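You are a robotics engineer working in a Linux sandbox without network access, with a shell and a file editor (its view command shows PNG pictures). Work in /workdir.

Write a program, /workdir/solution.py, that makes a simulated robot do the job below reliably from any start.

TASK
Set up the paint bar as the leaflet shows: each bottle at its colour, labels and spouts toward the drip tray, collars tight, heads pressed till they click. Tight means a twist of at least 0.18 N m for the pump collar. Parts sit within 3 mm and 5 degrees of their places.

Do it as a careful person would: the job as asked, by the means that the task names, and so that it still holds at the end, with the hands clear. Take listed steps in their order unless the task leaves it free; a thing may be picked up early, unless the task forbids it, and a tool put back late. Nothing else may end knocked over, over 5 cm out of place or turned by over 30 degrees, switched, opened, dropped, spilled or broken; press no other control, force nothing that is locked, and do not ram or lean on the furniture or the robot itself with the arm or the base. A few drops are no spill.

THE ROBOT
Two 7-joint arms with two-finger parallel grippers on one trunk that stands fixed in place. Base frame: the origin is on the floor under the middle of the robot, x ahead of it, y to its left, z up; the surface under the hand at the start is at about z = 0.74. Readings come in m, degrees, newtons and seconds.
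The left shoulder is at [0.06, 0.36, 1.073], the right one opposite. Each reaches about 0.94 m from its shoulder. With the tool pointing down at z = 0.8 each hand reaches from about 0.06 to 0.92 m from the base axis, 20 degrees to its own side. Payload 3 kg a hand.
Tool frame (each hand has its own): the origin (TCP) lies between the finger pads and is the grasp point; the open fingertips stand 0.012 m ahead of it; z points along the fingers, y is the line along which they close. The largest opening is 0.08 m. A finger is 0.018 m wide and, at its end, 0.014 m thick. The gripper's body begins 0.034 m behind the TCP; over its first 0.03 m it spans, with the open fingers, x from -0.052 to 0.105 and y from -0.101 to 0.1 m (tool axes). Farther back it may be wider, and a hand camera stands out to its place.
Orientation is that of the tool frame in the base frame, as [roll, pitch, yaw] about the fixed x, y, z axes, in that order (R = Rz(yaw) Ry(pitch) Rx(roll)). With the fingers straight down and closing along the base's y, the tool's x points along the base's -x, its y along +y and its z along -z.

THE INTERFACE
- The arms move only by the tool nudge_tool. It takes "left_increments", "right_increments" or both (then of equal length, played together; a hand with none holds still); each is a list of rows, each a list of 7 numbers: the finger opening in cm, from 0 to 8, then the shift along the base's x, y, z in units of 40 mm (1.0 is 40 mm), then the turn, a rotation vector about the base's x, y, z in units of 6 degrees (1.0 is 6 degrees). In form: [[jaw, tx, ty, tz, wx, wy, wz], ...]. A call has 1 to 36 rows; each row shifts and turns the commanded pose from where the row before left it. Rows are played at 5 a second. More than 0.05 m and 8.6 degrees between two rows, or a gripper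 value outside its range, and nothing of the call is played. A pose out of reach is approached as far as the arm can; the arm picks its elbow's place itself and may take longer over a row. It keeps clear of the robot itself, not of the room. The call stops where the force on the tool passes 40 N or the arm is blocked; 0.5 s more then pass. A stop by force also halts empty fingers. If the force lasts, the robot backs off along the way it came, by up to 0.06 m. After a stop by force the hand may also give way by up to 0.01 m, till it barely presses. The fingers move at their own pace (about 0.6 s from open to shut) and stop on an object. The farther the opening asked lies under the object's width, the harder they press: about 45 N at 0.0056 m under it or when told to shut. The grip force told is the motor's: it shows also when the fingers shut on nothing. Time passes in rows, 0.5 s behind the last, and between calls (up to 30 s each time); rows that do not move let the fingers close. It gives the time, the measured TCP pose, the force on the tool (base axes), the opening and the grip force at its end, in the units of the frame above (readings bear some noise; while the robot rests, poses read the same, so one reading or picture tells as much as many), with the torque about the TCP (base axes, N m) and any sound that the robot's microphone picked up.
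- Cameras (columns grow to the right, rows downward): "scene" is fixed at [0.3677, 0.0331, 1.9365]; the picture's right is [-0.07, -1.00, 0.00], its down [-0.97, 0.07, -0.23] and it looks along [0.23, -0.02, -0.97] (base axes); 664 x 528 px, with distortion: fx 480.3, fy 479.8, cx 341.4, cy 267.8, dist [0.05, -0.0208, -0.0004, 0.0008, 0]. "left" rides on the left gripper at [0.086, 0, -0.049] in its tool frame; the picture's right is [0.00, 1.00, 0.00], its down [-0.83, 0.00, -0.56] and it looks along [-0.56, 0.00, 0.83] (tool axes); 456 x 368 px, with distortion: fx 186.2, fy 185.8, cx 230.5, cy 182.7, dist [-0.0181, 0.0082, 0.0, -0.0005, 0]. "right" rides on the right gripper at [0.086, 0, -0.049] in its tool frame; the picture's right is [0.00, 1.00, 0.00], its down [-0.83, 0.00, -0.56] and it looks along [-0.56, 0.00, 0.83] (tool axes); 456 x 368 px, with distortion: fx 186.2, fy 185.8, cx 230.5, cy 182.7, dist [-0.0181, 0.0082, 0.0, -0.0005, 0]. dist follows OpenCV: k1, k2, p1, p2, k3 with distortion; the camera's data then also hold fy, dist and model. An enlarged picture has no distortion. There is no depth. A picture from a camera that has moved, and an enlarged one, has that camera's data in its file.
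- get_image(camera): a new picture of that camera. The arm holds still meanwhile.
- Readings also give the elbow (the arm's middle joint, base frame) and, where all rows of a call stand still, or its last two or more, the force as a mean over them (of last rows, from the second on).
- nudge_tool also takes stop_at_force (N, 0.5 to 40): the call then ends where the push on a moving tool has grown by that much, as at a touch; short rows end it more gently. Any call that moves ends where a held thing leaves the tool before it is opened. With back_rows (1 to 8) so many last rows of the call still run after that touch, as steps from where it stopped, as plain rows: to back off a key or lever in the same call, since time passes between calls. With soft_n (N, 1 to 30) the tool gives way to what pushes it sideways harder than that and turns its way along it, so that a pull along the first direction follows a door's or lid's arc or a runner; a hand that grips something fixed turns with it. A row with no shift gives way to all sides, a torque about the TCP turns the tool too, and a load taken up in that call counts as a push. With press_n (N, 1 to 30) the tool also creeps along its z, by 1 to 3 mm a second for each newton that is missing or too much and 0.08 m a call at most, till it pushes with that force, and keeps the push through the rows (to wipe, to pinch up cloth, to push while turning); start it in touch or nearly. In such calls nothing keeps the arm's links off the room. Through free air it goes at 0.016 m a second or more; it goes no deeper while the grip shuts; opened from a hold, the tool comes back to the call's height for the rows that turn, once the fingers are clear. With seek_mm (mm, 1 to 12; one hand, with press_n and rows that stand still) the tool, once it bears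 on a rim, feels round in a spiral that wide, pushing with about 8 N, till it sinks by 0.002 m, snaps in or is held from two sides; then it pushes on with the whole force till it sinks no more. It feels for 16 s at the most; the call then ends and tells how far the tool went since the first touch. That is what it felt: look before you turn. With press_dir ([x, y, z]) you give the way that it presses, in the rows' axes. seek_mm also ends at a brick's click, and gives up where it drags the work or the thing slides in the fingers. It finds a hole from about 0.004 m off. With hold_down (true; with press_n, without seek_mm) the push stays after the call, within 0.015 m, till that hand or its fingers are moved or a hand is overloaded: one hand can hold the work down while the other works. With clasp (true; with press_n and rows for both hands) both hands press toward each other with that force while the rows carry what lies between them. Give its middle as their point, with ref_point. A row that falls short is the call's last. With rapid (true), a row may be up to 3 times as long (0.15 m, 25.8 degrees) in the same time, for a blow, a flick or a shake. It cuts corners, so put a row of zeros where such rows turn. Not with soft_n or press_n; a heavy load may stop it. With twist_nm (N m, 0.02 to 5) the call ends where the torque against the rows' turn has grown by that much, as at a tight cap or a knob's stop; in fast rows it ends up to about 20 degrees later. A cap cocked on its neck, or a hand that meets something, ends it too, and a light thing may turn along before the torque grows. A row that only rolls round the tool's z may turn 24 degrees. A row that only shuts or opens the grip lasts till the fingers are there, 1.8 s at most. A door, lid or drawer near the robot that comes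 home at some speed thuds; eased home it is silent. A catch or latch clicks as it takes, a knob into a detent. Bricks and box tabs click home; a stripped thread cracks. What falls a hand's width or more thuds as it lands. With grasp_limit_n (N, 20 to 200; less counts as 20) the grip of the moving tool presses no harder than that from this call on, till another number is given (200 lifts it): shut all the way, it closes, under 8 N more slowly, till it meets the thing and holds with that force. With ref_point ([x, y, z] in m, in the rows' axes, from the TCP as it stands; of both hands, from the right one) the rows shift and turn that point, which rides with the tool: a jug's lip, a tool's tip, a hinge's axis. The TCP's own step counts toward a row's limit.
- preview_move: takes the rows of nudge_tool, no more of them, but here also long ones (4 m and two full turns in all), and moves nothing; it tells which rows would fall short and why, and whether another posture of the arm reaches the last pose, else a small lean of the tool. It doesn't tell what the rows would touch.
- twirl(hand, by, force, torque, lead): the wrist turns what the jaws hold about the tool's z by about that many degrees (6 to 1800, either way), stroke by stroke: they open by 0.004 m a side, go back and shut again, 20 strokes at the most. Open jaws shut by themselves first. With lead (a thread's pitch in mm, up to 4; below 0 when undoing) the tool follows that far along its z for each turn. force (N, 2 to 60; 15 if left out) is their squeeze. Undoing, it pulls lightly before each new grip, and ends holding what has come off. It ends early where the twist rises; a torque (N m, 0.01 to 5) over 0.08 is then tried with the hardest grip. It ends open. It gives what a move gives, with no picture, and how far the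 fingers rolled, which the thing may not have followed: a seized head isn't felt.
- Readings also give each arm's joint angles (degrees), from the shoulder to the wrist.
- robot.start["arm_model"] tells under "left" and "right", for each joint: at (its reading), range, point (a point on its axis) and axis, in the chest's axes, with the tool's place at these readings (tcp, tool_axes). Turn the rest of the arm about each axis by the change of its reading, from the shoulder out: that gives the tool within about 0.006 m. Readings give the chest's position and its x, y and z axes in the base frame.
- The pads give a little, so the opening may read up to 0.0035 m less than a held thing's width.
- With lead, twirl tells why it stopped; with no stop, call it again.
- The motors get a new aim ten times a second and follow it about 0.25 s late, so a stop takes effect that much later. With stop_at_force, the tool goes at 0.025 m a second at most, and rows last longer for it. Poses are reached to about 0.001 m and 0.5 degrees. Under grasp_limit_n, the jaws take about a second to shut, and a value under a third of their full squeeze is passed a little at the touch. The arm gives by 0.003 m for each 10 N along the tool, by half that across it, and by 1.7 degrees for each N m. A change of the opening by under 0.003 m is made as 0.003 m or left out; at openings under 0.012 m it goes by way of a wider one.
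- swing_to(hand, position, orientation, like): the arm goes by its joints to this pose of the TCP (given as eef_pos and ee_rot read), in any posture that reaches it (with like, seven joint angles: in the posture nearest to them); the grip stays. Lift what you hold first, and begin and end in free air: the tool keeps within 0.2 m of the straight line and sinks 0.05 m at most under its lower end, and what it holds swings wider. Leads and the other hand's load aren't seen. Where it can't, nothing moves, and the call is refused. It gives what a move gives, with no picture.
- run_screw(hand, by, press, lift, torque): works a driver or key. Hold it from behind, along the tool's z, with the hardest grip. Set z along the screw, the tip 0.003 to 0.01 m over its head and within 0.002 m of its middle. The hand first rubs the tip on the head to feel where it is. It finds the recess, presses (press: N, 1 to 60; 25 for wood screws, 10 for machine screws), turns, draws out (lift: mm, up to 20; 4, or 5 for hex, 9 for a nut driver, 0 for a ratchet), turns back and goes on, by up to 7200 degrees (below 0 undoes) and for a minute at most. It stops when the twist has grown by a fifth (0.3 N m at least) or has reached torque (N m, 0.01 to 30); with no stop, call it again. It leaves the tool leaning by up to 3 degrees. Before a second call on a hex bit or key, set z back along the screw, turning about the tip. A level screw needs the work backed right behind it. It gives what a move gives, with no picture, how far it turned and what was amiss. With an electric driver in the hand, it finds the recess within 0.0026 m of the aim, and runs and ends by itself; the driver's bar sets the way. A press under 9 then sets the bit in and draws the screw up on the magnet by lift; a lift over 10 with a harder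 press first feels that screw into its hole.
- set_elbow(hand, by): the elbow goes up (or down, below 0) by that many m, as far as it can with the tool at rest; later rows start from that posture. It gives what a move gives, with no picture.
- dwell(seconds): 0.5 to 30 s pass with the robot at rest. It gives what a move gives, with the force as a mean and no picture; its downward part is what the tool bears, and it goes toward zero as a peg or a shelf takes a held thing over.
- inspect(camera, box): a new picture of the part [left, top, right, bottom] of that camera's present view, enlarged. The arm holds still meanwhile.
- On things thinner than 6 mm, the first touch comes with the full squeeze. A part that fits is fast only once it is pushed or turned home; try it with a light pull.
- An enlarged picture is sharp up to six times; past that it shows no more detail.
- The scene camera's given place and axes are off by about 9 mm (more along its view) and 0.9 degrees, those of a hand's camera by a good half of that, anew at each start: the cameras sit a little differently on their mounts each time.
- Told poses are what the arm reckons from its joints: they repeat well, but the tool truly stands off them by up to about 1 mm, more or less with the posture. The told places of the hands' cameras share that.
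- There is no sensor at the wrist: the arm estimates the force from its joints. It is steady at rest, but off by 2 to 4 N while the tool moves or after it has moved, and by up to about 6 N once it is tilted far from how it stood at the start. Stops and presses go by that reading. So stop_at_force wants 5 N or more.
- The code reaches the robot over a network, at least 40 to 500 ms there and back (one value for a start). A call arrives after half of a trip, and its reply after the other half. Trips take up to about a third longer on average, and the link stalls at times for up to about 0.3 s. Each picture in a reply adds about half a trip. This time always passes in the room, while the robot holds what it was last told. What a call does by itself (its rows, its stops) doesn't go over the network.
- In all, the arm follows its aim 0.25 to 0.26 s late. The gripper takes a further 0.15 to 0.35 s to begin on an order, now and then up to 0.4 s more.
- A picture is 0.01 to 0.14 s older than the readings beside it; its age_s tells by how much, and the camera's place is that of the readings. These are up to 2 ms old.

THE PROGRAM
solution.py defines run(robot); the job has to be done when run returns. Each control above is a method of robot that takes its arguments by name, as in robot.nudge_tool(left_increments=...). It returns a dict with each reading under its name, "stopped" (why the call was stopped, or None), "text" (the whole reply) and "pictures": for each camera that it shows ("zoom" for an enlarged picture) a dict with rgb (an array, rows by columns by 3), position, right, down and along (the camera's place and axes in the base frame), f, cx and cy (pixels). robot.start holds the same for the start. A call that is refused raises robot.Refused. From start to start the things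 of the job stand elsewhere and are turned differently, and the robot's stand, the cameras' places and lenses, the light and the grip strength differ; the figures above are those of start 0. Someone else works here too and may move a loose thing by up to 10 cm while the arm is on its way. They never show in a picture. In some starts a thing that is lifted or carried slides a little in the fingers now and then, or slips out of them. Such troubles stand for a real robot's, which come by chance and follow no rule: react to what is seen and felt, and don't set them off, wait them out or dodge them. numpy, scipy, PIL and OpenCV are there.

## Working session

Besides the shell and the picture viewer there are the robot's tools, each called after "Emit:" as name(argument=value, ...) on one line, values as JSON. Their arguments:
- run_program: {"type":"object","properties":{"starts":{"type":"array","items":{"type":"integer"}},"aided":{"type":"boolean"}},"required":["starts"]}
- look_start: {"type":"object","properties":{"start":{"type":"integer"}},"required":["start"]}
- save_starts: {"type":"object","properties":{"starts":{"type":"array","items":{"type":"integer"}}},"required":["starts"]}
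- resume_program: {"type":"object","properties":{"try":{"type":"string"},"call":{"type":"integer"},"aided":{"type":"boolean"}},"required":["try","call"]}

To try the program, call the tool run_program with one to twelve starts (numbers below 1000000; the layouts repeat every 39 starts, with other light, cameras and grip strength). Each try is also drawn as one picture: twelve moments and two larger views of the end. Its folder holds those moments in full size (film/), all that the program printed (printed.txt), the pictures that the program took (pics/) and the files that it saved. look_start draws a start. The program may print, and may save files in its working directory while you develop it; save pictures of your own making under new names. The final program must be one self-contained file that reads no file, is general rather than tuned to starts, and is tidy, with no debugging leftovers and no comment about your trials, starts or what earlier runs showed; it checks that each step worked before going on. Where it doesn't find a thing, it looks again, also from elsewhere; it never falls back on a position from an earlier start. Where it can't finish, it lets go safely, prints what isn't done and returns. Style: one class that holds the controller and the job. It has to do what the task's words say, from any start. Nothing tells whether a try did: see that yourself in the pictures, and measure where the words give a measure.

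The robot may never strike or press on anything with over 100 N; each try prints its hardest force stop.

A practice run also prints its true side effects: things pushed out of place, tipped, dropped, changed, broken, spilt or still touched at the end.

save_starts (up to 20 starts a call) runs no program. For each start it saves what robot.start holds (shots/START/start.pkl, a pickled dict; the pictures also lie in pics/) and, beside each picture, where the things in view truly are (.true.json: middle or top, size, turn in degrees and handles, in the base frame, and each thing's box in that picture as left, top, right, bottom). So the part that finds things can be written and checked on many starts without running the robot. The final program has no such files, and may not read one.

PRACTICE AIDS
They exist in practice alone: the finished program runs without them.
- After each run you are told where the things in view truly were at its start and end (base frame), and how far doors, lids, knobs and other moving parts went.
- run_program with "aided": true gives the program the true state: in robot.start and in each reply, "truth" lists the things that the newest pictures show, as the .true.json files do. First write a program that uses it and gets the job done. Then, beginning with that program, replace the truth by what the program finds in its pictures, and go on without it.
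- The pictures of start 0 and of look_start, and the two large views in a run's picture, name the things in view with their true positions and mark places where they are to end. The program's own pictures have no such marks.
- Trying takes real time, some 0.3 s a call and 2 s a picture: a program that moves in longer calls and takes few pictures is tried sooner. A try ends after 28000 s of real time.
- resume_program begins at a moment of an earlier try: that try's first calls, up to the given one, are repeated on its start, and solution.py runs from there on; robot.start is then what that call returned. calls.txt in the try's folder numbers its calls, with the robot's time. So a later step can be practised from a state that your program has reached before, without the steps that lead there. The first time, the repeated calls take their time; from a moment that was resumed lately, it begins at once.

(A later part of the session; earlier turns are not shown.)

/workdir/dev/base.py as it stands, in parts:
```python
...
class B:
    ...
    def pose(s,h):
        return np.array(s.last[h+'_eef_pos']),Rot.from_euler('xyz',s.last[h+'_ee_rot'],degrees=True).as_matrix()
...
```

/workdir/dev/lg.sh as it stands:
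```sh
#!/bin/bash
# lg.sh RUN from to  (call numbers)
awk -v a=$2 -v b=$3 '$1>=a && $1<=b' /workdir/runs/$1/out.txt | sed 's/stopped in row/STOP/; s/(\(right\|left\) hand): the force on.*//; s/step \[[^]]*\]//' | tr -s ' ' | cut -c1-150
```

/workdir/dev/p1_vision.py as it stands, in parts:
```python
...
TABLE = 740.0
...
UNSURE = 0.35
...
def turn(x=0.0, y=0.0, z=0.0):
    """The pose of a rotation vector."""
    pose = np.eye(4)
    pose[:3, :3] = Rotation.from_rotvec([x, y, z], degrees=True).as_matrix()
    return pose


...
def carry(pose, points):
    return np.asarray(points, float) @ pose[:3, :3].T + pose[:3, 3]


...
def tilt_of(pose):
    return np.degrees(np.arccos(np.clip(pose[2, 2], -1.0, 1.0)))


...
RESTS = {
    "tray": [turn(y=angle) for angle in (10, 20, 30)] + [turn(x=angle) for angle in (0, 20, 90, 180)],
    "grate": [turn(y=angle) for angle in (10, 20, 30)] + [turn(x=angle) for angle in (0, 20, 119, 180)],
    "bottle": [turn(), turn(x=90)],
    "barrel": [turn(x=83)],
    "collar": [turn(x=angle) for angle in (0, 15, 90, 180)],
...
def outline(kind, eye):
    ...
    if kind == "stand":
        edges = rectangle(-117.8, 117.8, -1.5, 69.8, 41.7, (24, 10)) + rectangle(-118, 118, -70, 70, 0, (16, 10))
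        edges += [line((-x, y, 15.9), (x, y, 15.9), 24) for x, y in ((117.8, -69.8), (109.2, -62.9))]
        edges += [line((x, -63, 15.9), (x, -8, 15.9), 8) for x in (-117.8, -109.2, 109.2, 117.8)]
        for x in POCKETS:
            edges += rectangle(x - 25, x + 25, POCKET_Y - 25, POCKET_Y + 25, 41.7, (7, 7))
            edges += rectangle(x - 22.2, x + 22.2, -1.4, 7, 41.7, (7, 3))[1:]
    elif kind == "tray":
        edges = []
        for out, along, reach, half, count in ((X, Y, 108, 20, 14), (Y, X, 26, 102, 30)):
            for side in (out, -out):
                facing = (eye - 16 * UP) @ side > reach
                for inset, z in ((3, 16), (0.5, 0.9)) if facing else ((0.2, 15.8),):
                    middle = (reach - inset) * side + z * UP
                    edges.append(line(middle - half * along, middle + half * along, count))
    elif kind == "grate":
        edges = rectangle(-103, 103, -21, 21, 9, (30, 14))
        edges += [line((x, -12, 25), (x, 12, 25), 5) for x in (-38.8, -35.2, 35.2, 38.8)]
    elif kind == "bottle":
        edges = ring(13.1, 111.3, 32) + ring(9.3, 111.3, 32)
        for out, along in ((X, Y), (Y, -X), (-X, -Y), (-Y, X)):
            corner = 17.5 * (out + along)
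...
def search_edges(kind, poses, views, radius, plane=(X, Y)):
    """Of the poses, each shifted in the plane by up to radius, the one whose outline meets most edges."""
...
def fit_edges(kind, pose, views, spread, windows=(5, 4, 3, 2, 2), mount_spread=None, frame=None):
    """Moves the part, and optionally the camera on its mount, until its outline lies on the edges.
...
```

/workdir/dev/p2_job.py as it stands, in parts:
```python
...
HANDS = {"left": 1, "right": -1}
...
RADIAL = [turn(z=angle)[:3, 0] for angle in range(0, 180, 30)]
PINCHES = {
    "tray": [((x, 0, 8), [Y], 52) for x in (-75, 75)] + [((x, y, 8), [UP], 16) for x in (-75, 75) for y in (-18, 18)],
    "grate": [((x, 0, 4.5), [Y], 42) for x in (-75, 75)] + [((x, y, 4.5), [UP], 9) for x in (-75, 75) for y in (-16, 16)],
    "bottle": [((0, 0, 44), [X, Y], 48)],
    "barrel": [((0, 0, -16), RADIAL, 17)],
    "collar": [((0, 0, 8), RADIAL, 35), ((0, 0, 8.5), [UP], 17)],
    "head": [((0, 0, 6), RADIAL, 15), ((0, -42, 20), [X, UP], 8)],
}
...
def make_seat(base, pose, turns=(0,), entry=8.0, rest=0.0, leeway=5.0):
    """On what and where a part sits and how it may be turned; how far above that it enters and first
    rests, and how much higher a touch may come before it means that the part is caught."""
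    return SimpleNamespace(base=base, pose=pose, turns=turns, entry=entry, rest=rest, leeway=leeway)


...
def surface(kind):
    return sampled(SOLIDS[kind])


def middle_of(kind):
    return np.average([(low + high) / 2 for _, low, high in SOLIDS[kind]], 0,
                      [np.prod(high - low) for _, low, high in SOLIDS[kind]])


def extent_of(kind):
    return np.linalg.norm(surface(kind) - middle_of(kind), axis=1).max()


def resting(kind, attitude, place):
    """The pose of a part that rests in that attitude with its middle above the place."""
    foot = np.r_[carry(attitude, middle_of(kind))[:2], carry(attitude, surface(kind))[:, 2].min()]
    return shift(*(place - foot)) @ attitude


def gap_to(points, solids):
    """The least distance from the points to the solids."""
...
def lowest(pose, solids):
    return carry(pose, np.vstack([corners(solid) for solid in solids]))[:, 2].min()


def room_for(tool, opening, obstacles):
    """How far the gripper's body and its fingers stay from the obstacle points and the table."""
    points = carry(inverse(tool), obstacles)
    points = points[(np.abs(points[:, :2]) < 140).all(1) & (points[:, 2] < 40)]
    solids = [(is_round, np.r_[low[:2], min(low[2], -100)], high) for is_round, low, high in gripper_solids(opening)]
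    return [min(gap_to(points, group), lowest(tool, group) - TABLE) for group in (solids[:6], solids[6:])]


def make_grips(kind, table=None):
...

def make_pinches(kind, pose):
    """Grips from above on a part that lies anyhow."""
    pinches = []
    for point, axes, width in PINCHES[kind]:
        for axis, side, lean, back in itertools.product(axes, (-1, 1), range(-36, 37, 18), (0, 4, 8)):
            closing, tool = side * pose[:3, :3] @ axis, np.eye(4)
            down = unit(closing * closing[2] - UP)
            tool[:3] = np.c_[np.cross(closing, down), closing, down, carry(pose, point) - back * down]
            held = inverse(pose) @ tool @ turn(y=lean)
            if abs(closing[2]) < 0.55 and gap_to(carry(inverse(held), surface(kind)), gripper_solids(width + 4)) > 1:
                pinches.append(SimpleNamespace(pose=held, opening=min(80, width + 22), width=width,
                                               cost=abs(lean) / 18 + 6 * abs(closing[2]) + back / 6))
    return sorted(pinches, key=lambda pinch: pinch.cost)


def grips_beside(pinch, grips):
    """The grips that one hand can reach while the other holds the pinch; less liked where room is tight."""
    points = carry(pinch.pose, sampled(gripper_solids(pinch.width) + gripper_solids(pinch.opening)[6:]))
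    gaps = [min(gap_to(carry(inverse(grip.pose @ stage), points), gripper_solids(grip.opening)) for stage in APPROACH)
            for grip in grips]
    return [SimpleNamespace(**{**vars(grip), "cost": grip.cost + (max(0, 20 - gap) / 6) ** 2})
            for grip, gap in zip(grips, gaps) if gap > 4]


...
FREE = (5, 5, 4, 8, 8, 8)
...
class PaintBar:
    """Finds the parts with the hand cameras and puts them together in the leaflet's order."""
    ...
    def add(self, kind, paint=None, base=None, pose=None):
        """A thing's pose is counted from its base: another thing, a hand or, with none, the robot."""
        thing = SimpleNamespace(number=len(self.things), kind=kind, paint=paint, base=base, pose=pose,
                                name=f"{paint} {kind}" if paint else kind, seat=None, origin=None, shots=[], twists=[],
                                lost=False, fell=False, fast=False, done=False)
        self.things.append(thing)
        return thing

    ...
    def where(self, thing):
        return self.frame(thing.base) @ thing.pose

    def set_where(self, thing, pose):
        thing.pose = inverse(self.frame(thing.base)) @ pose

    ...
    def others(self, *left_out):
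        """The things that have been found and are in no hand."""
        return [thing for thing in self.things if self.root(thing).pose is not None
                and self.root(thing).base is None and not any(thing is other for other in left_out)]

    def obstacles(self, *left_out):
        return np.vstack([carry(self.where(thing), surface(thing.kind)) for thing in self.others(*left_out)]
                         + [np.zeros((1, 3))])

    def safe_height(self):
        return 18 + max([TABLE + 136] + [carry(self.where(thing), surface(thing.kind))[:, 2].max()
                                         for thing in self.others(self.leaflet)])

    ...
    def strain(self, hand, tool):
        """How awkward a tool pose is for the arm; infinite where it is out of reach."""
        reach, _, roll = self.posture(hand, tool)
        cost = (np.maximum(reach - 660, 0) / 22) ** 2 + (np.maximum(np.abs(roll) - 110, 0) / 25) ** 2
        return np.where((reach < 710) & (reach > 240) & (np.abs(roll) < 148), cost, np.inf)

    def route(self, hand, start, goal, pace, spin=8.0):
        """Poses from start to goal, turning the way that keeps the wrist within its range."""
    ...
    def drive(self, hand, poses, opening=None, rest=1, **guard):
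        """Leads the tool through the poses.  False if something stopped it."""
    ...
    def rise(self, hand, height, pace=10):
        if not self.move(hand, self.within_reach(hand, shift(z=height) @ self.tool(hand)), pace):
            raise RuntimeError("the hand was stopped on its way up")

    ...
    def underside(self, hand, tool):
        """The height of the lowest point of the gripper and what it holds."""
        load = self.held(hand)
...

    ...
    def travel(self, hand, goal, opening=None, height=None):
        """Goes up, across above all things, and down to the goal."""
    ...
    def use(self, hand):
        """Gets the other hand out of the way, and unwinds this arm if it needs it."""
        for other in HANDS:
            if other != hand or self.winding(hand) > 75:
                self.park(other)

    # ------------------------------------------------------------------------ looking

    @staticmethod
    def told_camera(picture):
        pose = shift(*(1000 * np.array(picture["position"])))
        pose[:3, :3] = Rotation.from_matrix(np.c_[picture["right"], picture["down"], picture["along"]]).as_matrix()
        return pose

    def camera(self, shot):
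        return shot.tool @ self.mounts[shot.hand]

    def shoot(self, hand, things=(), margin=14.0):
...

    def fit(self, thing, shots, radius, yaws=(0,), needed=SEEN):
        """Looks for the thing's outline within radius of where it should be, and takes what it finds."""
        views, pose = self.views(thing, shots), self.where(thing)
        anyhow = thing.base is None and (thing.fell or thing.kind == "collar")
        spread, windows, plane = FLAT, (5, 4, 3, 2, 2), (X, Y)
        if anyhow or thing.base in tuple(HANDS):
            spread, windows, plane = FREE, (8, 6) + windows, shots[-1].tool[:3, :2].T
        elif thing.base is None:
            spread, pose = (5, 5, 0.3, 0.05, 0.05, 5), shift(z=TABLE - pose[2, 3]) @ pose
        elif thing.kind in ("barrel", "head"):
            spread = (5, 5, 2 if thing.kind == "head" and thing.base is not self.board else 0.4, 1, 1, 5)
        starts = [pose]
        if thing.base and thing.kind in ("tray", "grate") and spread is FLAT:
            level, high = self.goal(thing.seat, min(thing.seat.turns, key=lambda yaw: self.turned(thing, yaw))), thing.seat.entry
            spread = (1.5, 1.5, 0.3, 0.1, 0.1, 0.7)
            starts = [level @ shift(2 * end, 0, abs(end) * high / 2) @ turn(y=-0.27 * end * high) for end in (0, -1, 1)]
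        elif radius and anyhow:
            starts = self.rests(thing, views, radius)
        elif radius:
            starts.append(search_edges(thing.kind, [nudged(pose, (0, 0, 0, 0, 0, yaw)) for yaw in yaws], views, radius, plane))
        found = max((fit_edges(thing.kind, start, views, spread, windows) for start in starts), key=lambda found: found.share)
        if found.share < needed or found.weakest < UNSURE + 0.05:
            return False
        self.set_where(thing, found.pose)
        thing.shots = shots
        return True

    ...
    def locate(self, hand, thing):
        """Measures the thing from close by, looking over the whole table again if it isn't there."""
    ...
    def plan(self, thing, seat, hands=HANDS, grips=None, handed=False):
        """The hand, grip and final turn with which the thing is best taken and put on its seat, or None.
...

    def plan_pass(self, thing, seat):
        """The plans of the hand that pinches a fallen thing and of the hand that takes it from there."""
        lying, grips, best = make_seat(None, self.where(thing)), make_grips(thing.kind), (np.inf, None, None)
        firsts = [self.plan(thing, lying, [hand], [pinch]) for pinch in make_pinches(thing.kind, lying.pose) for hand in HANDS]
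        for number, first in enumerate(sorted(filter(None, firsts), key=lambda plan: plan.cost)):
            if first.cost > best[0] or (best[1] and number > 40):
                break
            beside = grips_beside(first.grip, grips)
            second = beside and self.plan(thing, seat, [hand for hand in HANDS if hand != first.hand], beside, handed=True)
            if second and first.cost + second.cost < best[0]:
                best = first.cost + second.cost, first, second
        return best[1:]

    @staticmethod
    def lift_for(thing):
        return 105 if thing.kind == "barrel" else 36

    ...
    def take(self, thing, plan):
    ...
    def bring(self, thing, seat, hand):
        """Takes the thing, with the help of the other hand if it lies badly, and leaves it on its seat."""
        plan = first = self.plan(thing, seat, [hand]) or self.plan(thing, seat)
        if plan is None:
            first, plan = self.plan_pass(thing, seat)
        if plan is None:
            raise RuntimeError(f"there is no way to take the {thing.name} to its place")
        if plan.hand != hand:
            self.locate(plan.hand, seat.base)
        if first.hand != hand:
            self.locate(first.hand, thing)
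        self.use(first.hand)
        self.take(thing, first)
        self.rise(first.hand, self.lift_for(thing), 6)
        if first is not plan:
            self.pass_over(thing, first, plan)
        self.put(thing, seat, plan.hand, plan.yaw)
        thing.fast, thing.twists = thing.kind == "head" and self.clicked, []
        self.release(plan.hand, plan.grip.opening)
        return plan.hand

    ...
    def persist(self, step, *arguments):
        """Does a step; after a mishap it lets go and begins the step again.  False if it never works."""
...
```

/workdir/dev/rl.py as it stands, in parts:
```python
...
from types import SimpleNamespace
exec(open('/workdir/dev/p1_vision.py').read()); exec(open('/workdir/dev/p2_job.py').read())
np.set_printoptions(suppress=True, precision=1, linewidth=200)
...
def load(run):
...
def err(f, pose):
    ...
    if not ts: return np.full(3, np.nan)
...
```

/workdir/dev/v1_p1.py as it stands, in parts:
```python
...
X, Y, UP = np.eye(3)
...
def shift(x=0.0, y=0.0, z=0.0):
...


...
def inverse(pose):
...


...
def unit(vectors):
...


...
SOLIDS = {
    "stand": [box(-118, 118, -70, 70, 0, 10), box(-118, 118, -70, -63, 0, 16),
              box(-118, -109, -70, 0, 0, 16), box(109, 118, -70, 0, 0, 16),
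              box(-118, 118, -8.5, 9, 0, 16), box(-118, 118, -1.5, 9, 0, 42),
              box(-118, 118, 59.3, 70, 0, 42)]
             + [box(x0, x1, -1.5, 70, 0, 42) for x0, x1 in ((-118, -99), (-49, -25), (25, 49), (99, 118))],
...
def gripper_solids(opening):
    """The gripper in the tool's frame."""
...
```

```bash
cd /workdir; python3 - <<'E'
p='dev/p1_vision.py'; s=open(p).read()
old=s[s.index('''        edges = []
        for out, along, reach, half, count in'''):s.index('''                    middle = (reach - inset) * side''')]
new='''        edges, inner, outer, foot = [], (3, 16), (0.2, 15.8), (0.5, 0.9)
        near, far = ([inner, foot], [outer]) if eye[2] > 0 else ([outer], [foot])
        for out, along, reach, half, count in ((X, Y, 108, 20, 14), (Y, X, 26, 102, 30)):
            for side in (out, -out):
                for inset, z in near if eye @ side > reach else far:
'''
s=s.replace(old,new); open(p,'w').write(s)
p='dev/p2_job.py'; s=open(p).read()
old=s[s.index('''        found = max((fit_edges(thing.kind, start'''):s.index('''        self.set_where(thing, found.pose)
        thing.shots = shots''')]
new='''        fits = [fit_edges(thing.kind, start, views, spread, windows) for start in starts]
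        found = max(fits, key=lambda found: self.likelihood(thing, found) if anyhow else found.share)
        if found.share < needed or found.weakest < UNSURE + 0.05 or (anyhow and not self.likelihood(thing, found)):
            return False
'''
s=s.replace(old,new)
new='''    def likelihood(self, thing, found):
        """How well a pose found for a loose part is borne out; 0 in the table or where another part lies."""
        middle = carry(found.pose, middle_of(thing.kind))
        taken = any(np.linalg.norm((carry(other.pose, middle_of(other.kind)) - middle)[:2]) < 15
                    for other in self.others(thing, self.stand, self.board) if other.base is None and not other.lost)
        if taken or carry(found.pose, surface(thing.kind))[:, 2].min() < TABLE - 7:
            return 0.0
        return found.share + found.weakest - tilt_of(found.pose) / 1200

    def fit(self, thing'''
s=s.replace("    def fit(self, thing",new,1)
open(p,'w').write(s)
E
cat > /tmp/a.py <<'E'
exec(open('/workdir/dev/rl.py').read())
F,shot,shots=load('025_start7')
for a,b in ((59,65),(80,86),(89,95),(96,102),(232,238)):
    views=F[a]['V'](); f0=F[a+3]
    middle=carry(f0['result'],middle_of('tray')); yaws=np.arange(0,360,300/extent_of('tray'))
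    for att in RESTS['tray'][3:]:
        st=search_edges('tray',[resting('tray',turn(z=y)@att,(*middle[:2],TABLE)) for y in yaws],views,20)
        r=fit_edges('tray',st,views,FREE,(8,6,5,4,3,2,2))
        print(a,'%.2f %.2f'%(r.share,r.weakest),'tilt %.0f low %.1f'%(tilt_of(r.pose),carry(r.pose,surface('tray'))[:,2].min()-TABLE),err(f0,r.pose))
E
python3 /tmp/a.py
cat > /tmp/b.py <<'E'
# lowest point of accepted "anyhow" fits that were right
exec(open('/workdir/dev/rl.py').read()); import glob,collections
R=collections.defaultdict(list)
for d in sorted(glob.glob('/workdir/runs/02[3-5]_start*')):
    F,_,_=load(d.split('/')[-1])
    for f in F.values():
        if f['args'][0] and tuple(f['args'][0][0])==FREE and f['q']>0.7 and np.abs(err(f,f['result'])).max()<6 and f['result'][2,3]<800:
            R[f['kind']].append(carry(f['result'],surface(f['kind']))[:,2].min()-TABLE)
for k,v in R.items(): print(k,len(v),np.percentile(v,[0,5,50]))
E
python3 /tmp/b.py
```

```text
59 1.00 0.94 tilt 1 low 0.0 [-0.4 -0.1  0.3]
59 0.85 0.82 tilt 10 low -3.4 [ 0.4 -0.3  0.7]
59 0.56 0.46 tilt 83 low -6.5 [ 1.2 -1.8 15. ]
59 1.00 0.93 tilt 178 low 0.6 [ 0.  -0.   1.5]
80 0.77 0.74 tilt 10 low -17.9 [-84.6 186.9 -12.2]
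80 0.58 0.28 tilt 21 low -5.7 [-97.2 203.5   3.2]
80 0.49 0.45 tilt 88 low -4.9 [-75.7 173.1  13.7]
80 0.74 0.64 tilt 173 low -7.0 [-85.7 183.6  -3.8]
89 0.80 0.53 tilt 8 low -11.4 [-85.3 184.   -7.3]
89 0.62 0.40 tilt 25 low -8.3 [-87.2 173.    7.2]
89 0.35 0.31 tilt 92 low -4.1 [-95.8 192.2  16. ]
89 0.60 0.54 tilt 177 low -8.1 [-85.8 184.1  -4.6]
96 0.65 0.60 tilt 3 low -10.0 [-83.9 180.1  -4.3]
96 0.59 0.43 tilt 21 low -1.5 [-93.6 177.1   8.5]
96 0.35 0.32 tilt 96 low -1.7 [-85.2 187.8  18.1]
96 0.62 0.31 tilt 177 low -7.7 [-89.2 197.3  -4. ]
232 0.92 0.65 tilt 0 low -1.1 [-0.3  0.8 -0.6]
232 0.72 0.56 tilt 12 low -3.2 [0.1 0.4 1.9]
232 0.78 0.50 tilt 88 low -2.3 [  1.2 -10.7  20.2]
232 0.91 0.65 tilt 180 low -0.3 [-0.1  1.1  0.4]
bottle 15 [-1.4 -1.2 -0.6]
collar 201 [-3.3 -1.6 -0.5]
barrel 19 [-3.9 -1.7 -0.2]
head 47 [-1.9 -1.4 -0.4]
tray 17 [-5.2 -5.1 -1.1]
```

```bash
cd /workdir; grep -n "plan_pass\|no way\|hunt\|pass_over\|slipped\|set_down" runs/025_start42/out.txt | cut -c1-150 | head -30; grep -A1 "plan_pass" runs/025_start42/out.txt runs/025_start7/out.txt | grep -e '->' | cut -c1-220 | tail -12
cat > /tmp/st.py <<'E'
exec(open('/workdir/dev/rl.py').read())
def state(run,call):
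    A,S=pickle.load(open(f'/workdir/runs/{run}/all.pkl','rb')); k=max(c for c in S if c<=call)
    st=pickle.load(open('/workdir/shots/0/start.pkl','rb')); job=PaintBar(SimpleNamespace(start=st)); vars(job).update(pickle.loads(S[k])); job.reading={**st,**[a for a in A if a['call']<=call][-1]}
    return job,sorted(S)
E
cp /tmp/st.py dev/st.py; python3 -c "
exec(open('/workdir/dev/st.py').read())
for r in ('025_start42','025_start7'): print(state(r,10)[1])"
```

```text
197:363   722  set_down right barrel11
223:401   806   hunt barrel11
243:441   883   plan_pass barrel11 
250:458   924   pass_over barrel11 plan(left cost 1.3 at [  0.    7.9 -14.9] head -90 lean 82 yaw 0) plan(right cost 3.0 at [ 0.  0. 17.] head 90 lean
403:941  1850  set_down right head14
410:950  1878   hunt head14
441:1001  1981    !! the head has slipped out of the fingers
443:1003  1984   hunt head14
467:1044  2065   plan_pass head14 
469:1044  2065   !! there is no way to take the head to its place
477:1053  2086   plan_pass head14 
479:1053  2086   !! there is no way to take the head to its place
487:1062  2106   plan_pass head14 
489:1062  2106   !! there is no way to take the head to its place
497:1071  2126   plan_pass head14 
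499:1071  2126   !! there is no way to take the head to its place
507:1079  2145   plan_pass head14 
509:1079  2145   !! there is no way to take the head to its place
585:1171  2318   plan_pass head14 
593:1190  2361   pass_over head14 plan(right cost 5.5 at [  7.9 -40.7  20. ] head 99 lean 90 yaw 0) plan(left cost 7.0 at [ 0.   0.  25.2] head -65 le
runs/025_start7/out.txt-168   415    -> plan(left cost 2.6 at [74.9  0.   0. ] head -0 lean 179 yaw 0) | plan(right cost 1.0 at [ 0.  24.4 20. ] head 180 lean 0 yaw 180)
runs/025_start7/out.txt-201   495    -> None | None
runs/025_start7/out.txt-214   536    -> None | None
runs/025_start7/out.txt-226   580    -> plan(left cost 0.1 at [-75.   0.   8.] head 180 lean 177 yaw 0) | plan(right cost 1.0 at [  0.  -24.4  20. ] head -0 lean 0 yaw 0)
runs/025_start7/out.txt-421  1022    -> plan(left cost 5.5 at [ 0.  0. 44.] head -0 lean 108 yaw 0) | plan(right cost 0.0 at [  0.   0. 104.] head -0 lean 0 yaw 0)
runs/025_start7/out.txt-1126  2474    -> None | None
runs/025_start7/out.txt-1135  2495    -> None | None
runs/025_start7/out.txt-1144  2517    -> None | None
runs/025_start7/out.txt-1153  2538    -> None | None
runs/025_start7/out.txt-1162  2560    -> None | None
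runs/025_start7/out.txt-1256  2735    -> plan(right cost 5.8 at [  7.9 -40.7  20. ] head 99 lean 90 yaw 0) | plan(left cost 6.9 at [ 0.   0.  25.2] head -65 lean 24 yaw 0)
runs/025_start7/out.txt-1340  2913    -> plan(right cost 2.1 at [-0.  0. -2.] head 180 lean 180 yaw 0) | plan(left cost 1.6 at [ 0.  0. 22.] head -90 lean 0 yaw 0)
[0, 52, 142, 171, 209, 245, 282, 499, 535, 568, 685, 806, 917, 1079, 1120, 1163, 1240, 1244, 1248]
[0, 53, 246, 326, 361, 476, 517, 558, 597, 628, 662, 783, 906, 1022, 1062, 1162, 1239, 1245, 1435, 1442]
```

```bash
cd /workdir; cat > /tmp/a.py <<'E'
exec(open('/workdir/dev/st.py').read())
for run,call,num in (('025_start42',1079,14),('025_start7',1162,15)):
    job,_=state(run,call); th=job.things[num]; P=job.where(th); print(run,P[:3,3],'tilt',tilt_of(P),'\n',P[:3,:3].round(2))
    lying,grips=make_seat(None,P),make_grips('head'); pins=make_pinches('head',P); print(len(pins))
    ob=job.obstacles(th)
    for p in pins[:40]:
        f=[job.plan(th,lying,[h],[p]) for h in HANDS]
        if any(f) or p.pose[1,3]>-10 and p.cost<2.1:
            b=grips_beside(p,grips)
            print(p.pose[:3,3],'cost %.1f'%p.cost,'room',np.array(room_for(P@p.pose,p.opening,ob)),'strain',[round(float(job.strain(h,P@p.pose)),1) for h in HANDS],[bool(x) for x in f],'beside',len(b),[bool(b and job.plan(th,th.seat,[h],b,handed=True)) for h in HANDS])
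E
python3 /tmp/a.py
```

```text
025_start42 [ 524.6 -448.8  753.7] tilt 92.33110710266084 
 [[-0.1  0.1 -1. ]
 [-0.2  1.   0.1]
 [ 1.   0.2 -0. ]]
24
025_start7 [ 799.  -209.5  760.1] tilt 94.45898753237692 
 [[-0.1  1.   0.1]
 [ 0.1 -0.   1. ]
 [ 1.   0.1 -0.1]]
26
```

```bash
cd /workdir; cat > /tmp/a.py <<'E'
exec(open('/workdir/dev/st.py').read())
for run,call,num in (('025_start42',1079,14),('025_start7',1162,15)):
    job,_=state(run,call); th=job.things[num]; P=job.where(th); print(run,P[:3,3],'tilt',tilt_of(P),[(t.name,job.where(t)[:3,3]) for t in job.others(th) if np.linalg.norm(job.where(t)[:2,3]-P[:2,3])<160])
    lying,grips=make_seat(None,P),make_grips('head'); pins=make_pinches('head',P); print(len(pins))
    ob=job.obstacles(th)
    for p in pins[:14]:
        f=[job.plan(th,lying,[h],[p]) for h in HANDS]
        b=grips_beside(p,grips)
        print(p.pose[:3,3],'cost %.1f'%p.cost,'room',np.array(room_for(P@p.pose,p.opening,ob)),'strain',[round(float(job.strain(h,P@p.pose)),1) for h in HANDS],[bool(x) for x in f],'beside',len(b),[bool(b and job.plan(th,th.seat,[h],b,handed=True)) for h in HANDS])
E
python3 /tmp/a.py
```

```text
025_start42 [ 524.6 -448.8  753.7] tilt 92.33110710266084 []
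24
[  0. -42.  20.] cost 0.2 room [35.4 -7.6] strain [inf, 0.3] [False, False] beside 0 [False, False]
[  0. -42.  20.] cost 0.2 room [35.4 -7.6] strain [inf, 0.0] [False, False] beside 0 [False, False]
[  3.9 -41.3  20. ] cost 0.9 room [39.4 -3.6] strain [inf, 0.3] [False, False] beside 0 [False, False]
[  3.9 -41.3  20. ] cost 0.9 room [39.4 -3.6] strain [inf, 0.0] [False, False] beside 0 [False, False]
[  0. -42.  20.] cost 1.2 room [ 12.4 -10.3] strain [inf, 0.3] [False, False] beside 0 [False, False]
[  0. -42.  20.] cost 1.2 room [ 25.7 -10.3] strain [inf, 0.3] [False, False] beside 3 [True, True]
[  0. -42.  20.] cost 1.2 room [ 12.4 -10.3] strain [inf, 0.0] [False, False] beside 3 [True, True]
[  0. -42.  20.] cost 1.2 room [ 25.7 -10.3] strain [inf, 0.0] [False, False] beside 0 [False, False]
[  7.9 -40.6  20. ] cost 1.6 room [43.4  0.4] strain [inf, 0.3] [False, False] beside 2 [True, True]
[  7.9 -40.6  20. ] cost 1.6 room [43.4  0.4] strain [inf, 0.0] [False, False] beside 2 [True, True]
[  3.9 -41.3  20. ] cost 1.9 room [16.4 -6.3] strain [inf, 0.3] [False, False] beside 0 [False, False]
[  3.9 -41.3  20. ] cost 1.9 room [29.7 -6.3] strain [inf, 0.3] [False, False] beside 3 [True, True]
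[  3.9 -41.3  20. ] cost 1.9 room [16.4 -6.3] strain [inf, 0.0] [False, False] beside 3 [True, True]
[  3.9 -41.3  20. ] cost 1.9 room [29.7 -6.3] strain [inf, 0.0] [False, False] beside 0 [False, False]
025_start7 [ 799.  -209.5  760.1] tilt 94.45898753237692 [('board', array([ 786.1, -215.3,  739.9])), ('head', array([ 787.1, -286.4,  759.9]))]
26
[  0. -42.  20.] cost 0.5 room [ 0.  -2.1] strain [inf, 0.1] [False, False] beside 0 [False, False]
[  0. -42.  20.] cost 0.5 room [ 5.9 -2.1] strain [inf, 0.0] [False, False] beside 0 [False, False]
[  4.  -41.4  20. ] cost 1.1 room [0. 0.] strain [inf, 0.1] [False, False] beside 0 [False, False]
[  4.  -41.4  20. ] cost 1.1 room [9.9 0. ] strain [inf, 0.0] [False, False] beside 1 [True, True]
[  0. -42.  20.] cost 1.5 room [ 0.  -4.7] strain [inf, 4.9] [False, False] beside 0 [False, False]
[  0. -42.  20.] cost 1.5 room [ 4.3 -4.7] strain [inf, 0.1] [False, False] beside 3 [True, True]
[  0. -42.  20.] cost 1.5 room [ 4.3 -4.7] strain [inf, 0.0] [False, False] beside 3 [True, True]
[  0. -42.  20.] cost 1.5 room [ 0.  -4.7] strain [inf, 4.8] [False, False] beside 0 [False, False]
[  7.9 -40.8  20. ] cost 1.8 room [0.  0.4] strain [inf, 0.1] [False, False] beside 2 [True, True]
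[  7.9 -40.8  20. ] cost 1.8 room [13.8  0.4] strain [inf, 0.0] [False, False] beside 2 [True, True]
[  4.  -41.4  20. ] cost 2.1 room [ 0.  -0.7] strain [inf, 4.8] [False, False] beside 0 [False, False]
[  4.  -41.4  20. ] cost 2.1 room [ 8.1 -0.7] strain [inf, 0.1] [False, False] beside 3 [True, True]
[  4.  -41.4  20. ] cost 2.1 room [ 8.1 -0.7] strain [inf, 0.0] [False, False] beside 3 [True, True]
[  4.  -41.4  20. ] cost 2.1 room [ 0.  -0.7] strain [inf, 4.7] [False, False] beside 0 [False, False]
```

```bash
cd /workdir; python3 - <<'E'
p='dev/p2_job.py'; s=open(p).read()
old=s[s.index('def make_pinches('):s.index('def grips_beside(')]
new='''def make_pinches(kind, pose):
    """Grips from above on a part that lies anyhow, as deep as the surface under it allows."""
    pinches, floor = [], max(TABLE, carry(pose, surface(kind))[:, 2].min()) + 1
    for point, axes, width in PINCHES[kind]:
        opening = min(80, width + 22)
        for axis, side, lean, spare in itertools.product(axes, (-1, 1), range(-36, 37, 12), (0, 4)):
            closing, tool = side * pose[:3, :3] @ axis, np.eye(4)
            down = unit(closing * closing[2] - UP)
            tool[:3] = np.c_[np.cross(closing, down), closing, down, carry(pose, point)]
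            back = spare + max(0, floor - lowest(tool @ turn(y=lean), gripper_solids(opening)[6:])) / max(-down[2], 0.1)
            held = inverse(pose) @ tool @ shift(z=-back) @ turn(y=lean)
            if (abs(closing[2]) < 0.55 and back < 11
                    and gap_to(carry(inverse(held), surface(kind)), gripper_solids(width + 4)) > 1):
                pinches.append(SimpleNamespace(pose=held, opening=opening, width=width,
                                               cost=abs(lean) / 18 + 6 * abs(closing[2]) + back / 6 + spare / 4))
    return sorted(pinches, key=lambda pinch: pinch.cost)


'''
s=s.replace(old,new); open(p,'w').write(s)
E
cat > /tmp/a.py <<'E'
exec(open('/workdir/dev/st.py').read()); import time
for run,call,num in (('025_start42',1079,14),('025_start7',1162,15)):
    job,_=state(run,call); th=job.things[num]; t0=time.time()
    a,b=job.plan_pass(th,th.seat); print(a and (a.hand,a.cost,a.grip.pose[:3,3],b.cost,b.grip.pose[:3,3]),time.time()-t0)
# random fallen parts
job,_=state('025_start42',1079); rng=np.random.default_rng(0)
import collections
for kind,num in (('head',14),('barrel',11),('collar',8),('bottle',5),('tray',3),('grate',4)):
    th=job.things[num]; keep=(th.base,th.pose); 
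    for k,att in enumerate(RESTS[kind]):
        if kind in('tray','grate') and k<3: continue
        res=collections.Counter(); t0=time.time()
        for _ in range(8):
            th.base=None
            while True:
                P=resting(kind,turn(z=rng.uniform(0,360))@att@turn(*rng.normal(0,1.5,3)),(rng.uniform(400,800),rng.uniform(-450,450),TABLE))
                th.pose=P
                if gap_to(carry(inverse(P),job.obstacles(th)),SOLIDS[kind])>8 and np.linalg.norm((job.where(job.board)-P)[:2,3])>170: break
            r='direct' if job.plan(th,th.seat) else 'pass' if job.plan_pass(th,th.seat)[0] else 'none'
            res[r]+=1
            if r=='none': print('      none',kind,k,P[:3,3],'gap %.0f'%gap_to(carry(inverse(P),job.obstacles(th)),SOLIDS[kind]),len(make_pinches(kind,P)))
        print(kind,k,dict(res),'%.1fs'%((time.time()-t0)/8),flush=True)
    th.base,th.pose=keep
E
timeout 570 python3 /tmp/a.py
```

```text
('right', np.float64(6.2210044200122745), array([ 10.4, -40.2,  20. ]), np.float64(3.6791449575496933), array([ 0. ,  0. , 23.9])) 0.4095442295074463
('right', np.float64(5.9809973098258595), array([  9.9, -40.5,  20. ]), np.float64(3.6144330539391767), array([ 0. ,  0. , 23.9])) 0.18328261375427246
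      none head 0 [494.5 105.6 741.2] gap 20 28
head 0 {'direct': 7, 'none': 1} 0.1s
      none head 1 [724.6  53.6 770.2] gap 10 6
head 1 {'pass': 7, 'none': 1} 0.2s
      none head 2 [773.8  87.  753.3] gap 62 16
      none head 2 [747.8 232.8 754.7] gap 66 10
head 2 {'pass': 6, 'none': 2} 0.5s
      none head 3 [438.4 190.4 754.3] gap 43 16
head 3 {'pass': 7, 'none': 1} 0.6s
```

```bash
cd /workdir; python3 - <<'E'
p='dev/p2_job.py'; s=open(p).read()
s=s.replace('''    "head": [((0, 0, 6), RADIAL, 15), ((0, -42, 20), [X, UP], 8)],''','''    "head": [((0, 0, 6), RADIAL, 15), ((0, 0, 2), [Y], 15), ((0, 0, 13.8), [UP], 27.6), ((0, -42, 20), [X, UP], 8)],''')
old=s[s.index('    def plan_pass('):s.index('    @staticmethod\n    def lift_for')]
new='''    def plan_pass(self, thing, seat):
        """The plans of the hand that pinches a fallen thing and of the hand that takes it from there, or Nones."""
        lying, grips = make_seat(None, self.where(thing)), make_grips(thing.kind)
        firsts = [self.plan(thing, lying, [hand], [pinch]) for pinch in make_pinches(thing.kind, lying.pose) for hand in HANDS]
        firsts = sorted(filter(None, firsts), key=lambda plan: plan.cost)
        best = np.inf, next(iter(firsts), None), None
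        for number, first in enumerate(firsts):
            if first.cost > best[0] or (best[2] and number > 40):
                break
            beside = grips_beside(first.grip, grips)
            second = beside and self.plan(thing, seat, [hand for hand in HANDS if hand != first.hand], beside, handed=True)
            if second and first.cost + second.cost < best[0]:
                best = first.cost + second.cost, first, second
        return best[1:]

'''
s=s.replace(old,new)
old=s[s.index('''        if plan is None:
            raise RuntimeError(f"there is no way to take'''):s.index('''        if first is not plan:
            self.pass_over''')]
new='''        if first is None:
            raise RuntimeError(f"there is no way to take the {thing.name}")
        if plan and plan.hand != hand:
            self.locate(plan.hand, seat.base)
        if first.hand != hand:
            self.locate(first.hand, thing)
        self.use(first.hand)
        self.take(thing, first)
        self.rise(first.hand, self.lift_for(thing), 6)
        if plan is None:
            thing.origin = None
            raise RuntimeError(f"the {thing.name} must first be laid down where there is more room")
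'''
s=s.replace(old,new); open(p,'w').write(s)
E
cat > /tmp/a.py <<'E'
exec(open('/workdir/dev/st.py').read()); import time,collections
rng=np.random.default_rng(0)
for kind,num,call in (('head',14,1079),('barrel',11,499),('collar',8,568),('bottle',7,245),('tray',3,52),('grate',4,142)):
    job,_=state('025_start42',call); th=job.things[num]; S=job.where(job.stand)[:3,3]
    for k,att in enumerate(RESTS[kind]):
        if kind in('tray','grate') and k<3: continue
        res=collections.Counter(); t0=time.time()
        for _ in range(12):
            th.base=None
            for n in range(500):
                P=resting(kind,turn(z=rng.uniform(0,360))@att@turn(*rng.normal(0,1.5,3)),(*(S[:2]+rng.uniform(-220,220,2)),TABLE))
                th.pose=P
                if gap_to(carry(inverse(P),job.obstacles(th)),SOLIDS[kind])>3 and np.linalg.norm((job.where(job.board)-P)[:2,3])>170 and (np.abs(carry(inverse(job.where(job.stand)),P[:3,3]))[:2]>(118,70)).any(): break
            if job.plan(th,th.seat): r='direct'
            else: a,b=job.plan_pass(th,th.seat); r='pass' if b else 'move' if a else 'none'
            res[r]+=1
            if r=='none': print('      none',kind,k,carry(inverse(job.where(job.stand)),P[:3,3]),'gap %.0f'%gap_to(carry(inverse(P),job.obstacles(th)),SOLIDS[kind]),len(make_pinches(kind,P)))
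        print(kind,k,dict(res),'%.1fs'%((time.time()-t0)/12),flush=True)
E
timeout 570 python3 /tmp/a.py
```

```text
head 0 {'direct': 12} 0.0s
head 1 {'pass': 12} 0.5s
head 2 {'pass': 7, 'move': 5} 1.7s
head 3 {'pass': 8, 'move': 4} 1.7s
      none barrel 0 [ -61.4 -203.5   14.3] gap 64 24
      none barrel 0 [  17.2 -208.8   12.5] gap 47 22
barrel 0 {'pass': 9, 'move': 1, 'none': 2} 1.6s
collar 0 {'direct': 12} 0.1s
      none collar 1 [-150.7   32.6    4.8] gap 7 50
collar 1 {'direct': 11, 'none': 1} 0.2s
collar 2 {'pass': 12} 6.3s
collar 3 {'pass': 12} 6.0s
bottle 0 {'direct': 12} 0.0s
bottle 1 {'pass': 12} 0.5s
      none tray 3 [-214.2 -177.9    1.8] gap 27 38
      none tray 3 [ -98.  -155.3    1.5] gap 23 45
      none tray 3 [-144.2 -195.6    1.5] gap 43 30
      none tray 3 [-168.1 -172.9    4.5] gap 22 45
      none tray 3 [   0.5 -211.8    1. ] gap 52 30
      none tray 3 [-210.6 -185.2    4.2] gap 8 45
tray 3 {'direct': 6, 'none': 6} 0.1s
      none tray 4 [-111.3 -153.    10. ] gap 27 0
      none tray 4 [-157.2 -175.2    7.1] gap 4 0
      none tray 4 [194.7 -26.9  12.3] gap 15 6
      none tray 4 [-159.2 -177.3   11.3] gap 5 0
tray 4 {'none': 4, 'direct': 8} 0.1s
      none tray 5 [ -16.1 -217.9   26.6] gap 39 48
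      none tray 5 [-208.2 -189.4   28.1] gap 20 48
      none tray 5 [ -14.1 -214.8   27.9] gap 53 48
tray 5 {'none': 3, 'pass': 9} 1.3s
      none tray 6 [-64.8 133.7  16.5] gap 8 36
      none tray 6 [  32.3 -198.    18.2] gap 12 43
tray 6 {'pass': 10, 'none': 2} 0.9s
grate 3 {'direct': 12} 0.0s
grate 4 {'direct': 12} 0.0s
      none grate 5 [ 103.  -205.    25.7] gap 35 48
      none grate 5 [179.9 -12.5  25.4] gap 9 48
grate 5 {'pass': 10, 'none': 2} 0.5s
      none grate 6 [ 179.8 -193.6   25.7] gap 35 48
grate 6 {'pass': 11, 'none': 1} 0.5s
```

```bash
cd /workdir; dev/lg.sh 025_start45 150 215 | cut -c1-140 | head -60
```

```text
153 341 fit#42 grate n2 q 1.00/0.94 at [477.4 520.1 739.9] 19.7 err [-0.6 1.1 0.4] dyaw -0.3 tilt 0.0/0
153 341 fit#43 grate n2 q 1.00/0.95 at [477.4 520.1 739.9] 19.7 err [-0.6 1.1 0.4] dyaw -0.3 tilt 0.0/0
153 341 take grate4 plan(left cost 0.3 at [37. 0. 23.] head -90 lean 0 yaw 0)
155 346 fit#44 grate n1 q 0.93/0.72 at [477.8 520.2 739.9] 19.8 err [-0.2 1.2 0.4] dyaw -0.2 tilt 0.0/0
155 346 fit#45 grate n3 q 0.95/0.88 at [477.5 520.2 739.9] 19.7 err [-0.5 1.2 0.4] dyaw -0.3 tilt 0.0/0
157 351 . left 6 [512. 532.2 762.2] F [1.7, 1.6, 0.5] T [-0.21, 0.24, 0.06] w 0.0196 
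160 357 put grate4 left 0
162 364 fit#46 grate n1 q 0.83/0.65 at [482.4 30.4 785.5] 29.8 err [-0.7 0.4 0. ] dyaw 0.8 tilt 0.6/0
162 364 hold moved [ 0.4 -0.1 -0.2 -0.1 -0.5 0.4]
163 364 fit#47 stand n1 q 0.79/0.58 at [500.2 0.2 740. ] -150.5 err [-0.8 1.2 -0. ] dyaw -0.5 tilt 0.2/0
163 364 fit#48 stand n4 q 0.81/0.68 at [500.5 -0.3 740. ] -150.6 err [-0.5 0.6 0. ] dyaw -0.6 tilt 0.3/0
164 364 fit#49 tray n1 q 1.00/0.62 at [482.3 31.5 750.1] 29.6 err [-0.7 1.5 0.1] dyaw -0.4 tilt 0.0/0
164 364 fit#50 tray n3 q 0.74/0.67 at [482.1 31.2 750.1] 29.6 err [-0.9 1.2 0.1] dyaw -0.4 tilt 0.0/0
164 364 fit#51 tray n3 q 0.57/0.51 at [482.6 30.4 753.2] 29.6 err [-0.2 0.5 3.2] dyaw -0.4 tilt 1.6/0
164 364 fit#52 tray n3 q 0.55/0.54 at [484.7 32. 753.1] 29.3 err [1.5 1.8 3.1] dyaw -0.7 tilt 1.7/0
167 372 . left 6 [514.5 50.1 778.3] F [2.1, 2.3, -0.2] T [-0.27, 0.16, 0.13] w 0.0036 
168 374 . left 7 [515.1 48.9 777.1] F [1.1, 1.7, 0.2] T [-0.23, 0.12, -0.02] w 0.0036 STOP 5 
170 378 check_seat left grate4
174 386 fit#53 grate n2 q 0.71/0.56 at [482.8 31.1 753.4] 29.9 err [-0.2 1.1 -0.1] dyaw 0.9 tilt 0.0/0
174 386 fit#54 grate n2 q 0.61/0.45 at [480.5 29.7 759.6] 29.2 err [-1.8 0.1 6.1] dyaw 0.2 tilt 3.5/0
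174 386 fit#55 grate n2 q 0.82/0.75 at [482.8 31.3 759.6] 29.6 err [-0.9 1. 6.1] dyaw 0.6 tilt 3.5/0
174 386 !! the grate doesn't sit right
174 386 install grate4
181 404 fit#56 grate n2 q 0.99/0.92 at [482.4 32. 753.3] 29.9 err [-0.6 2. -0.2] dyaw 0.9 tilt 0.0/0
181 404 fit#57 grate n2 q 0.62/0.54 at [480.5 29.6 759.5] 29.6 err [-1.9 -0.1 6. ] dyaw 0.6 tilt 3.5/0
181 404 fit#58 grate n2 q 0.77/0.68 at [483.1 31.7 759.8] 29.8 err [-0.6 1.3 6.3] dyaw 0.8 tilt 3.5/0
181 404 install yellow bottle5
186 419 fit#59 stand n2 q 0.78/0.68 at [500.3 -0.3 740. ] -150.6 err [-0.7 0.6 -0. ] dyaw -0.6 tilt 0.3/0
186 419 fit#60 stand n2 q 0.78/0.68 at [500.3 -0.3 740. ] -150.6 err [-0.7 0.6 -0. ] dyaw -0.6 tilt 0.3/0
190 428 fit#61 bottle n2 q 0.61/0.45 at [614.3 185.3 739.8] 57.8 err [ 0.3 1.3 -0.2] dyaw -0.2 tilt 0.0/0
190 428 fit#62 bottle n2 q 0.67/0.60 at [615.4 184.8 739.9] 58.1 err [ 1.4 0.8 -0.1] dyaw 0.1 tilt 0.0/0
190 428 find_label left yellow bottle5
196 443 take yellow bottle5 plan(left cost 0.8 at [ 0. 0. 104.] head 180 lean 0 yaw 0)
198 448 fit#63 bottle n1 q 0.98/0.89 at [614.2 184.3 739.8] 58.0 err [ 0.5 0.3 -0.2] dyaw 0.0 tilt 0.2/0
198 448 fit#64 bottle n3 q 0.62/0.58 at [615.3 184.9 740. ] 57.9 err [ 1.3 0.9 -0. ] dyaw -0.1 tilt 0.0/0
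202 456 . left 7 [615.5 185. 844.1] F [1.1, 2.4, 0.6] T [-0.34, 0.15, -0.01] w 0.05 
207 465 put yellow bottle5 left 0
209 472 fit#65 bottle n1 q 0.82/0.68 at [583. 6.8 802.3] -150.8 err [-0.4 0.5 0.3] dyaw -0.8 tilt 0.5/0
209 472 hold moved [ 0.8 0.8 0.1 0.2 -0.5 0. ]
210 472 fit#66 stand n1 q 0.94/0.87 at [500.2 0.5 740. ] -150.8 err [-0.9 1.4 -0. ] dyaw -0.8 tilt 0.1/0
210 472 fit#67 stand n3 q 0.77/0.65 at [500.3 -0.1 740.1] -150.6 err [-0.7 0.7 0.1] dyaw -0.6 tilt 0.3/0
212 479 . left 12 [581.9 6. 859.6] F [1.3, 1.6, -0.1] T [-0.19, 0.11, -0.01] w 0.026 
213 481 . left 7 [582.1 5.6 856.6] F [0.7, 1.8, -1.2] T [-0.18, 0.11, 0.04] w 0.026 STOP 6 
215 485 check_seat left yellow bottle5
```

```bash
cd /workdir; cat > dev/e4.py <<'E'


# experiment: tray and grate are dropped once on their way; then a head
_put = PaintBar.put; _dropped = set()
def _put2(self, thing, seat, hand, yaw=0.0):
    if seat is thing.seat and thing.number not in _dropped:
        _dropped.add(thing.number); rng = _S.rng
        here = self.tool(hand); end = shift(z=40) @ self.goal(seat, yaw) @ inverse(thing.pose)
        way = self.route(hand, here, end, 10); goal = way[int(rng.uniform(0.45, 0.999) * len(way))]
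        goal = shift(z=self.safe_height() - self.underside(hand, goal)) @ goal
        self.travel(hand, goal)
        self.drive(hand, [], opening=min(80, self.width(hand) + 12), rest=5)
        self.drive(hand, [], opening=0, rest=5)
    return _put(self, thing, seat, hand, yaw)
PaintBar.put = _put2
def _main(job):
    _S.rng = np.random.default_rng(int(1e4 * abs(job.reading['left_eef_pos'][0])))
    job.persist(job.look_round)
    for thing in (job.tray, job.grate):
        thing.done = job.persist(job.install, thing)
        if not thing.done: break
    job.persist(job.withdraw)
E
cat dev/p1_vision.py dev/p2_job.py dev/p3_dev.py dev/e4.py > solution.py; python3 -m py_compile solution.py
```

```text
(no output)
```

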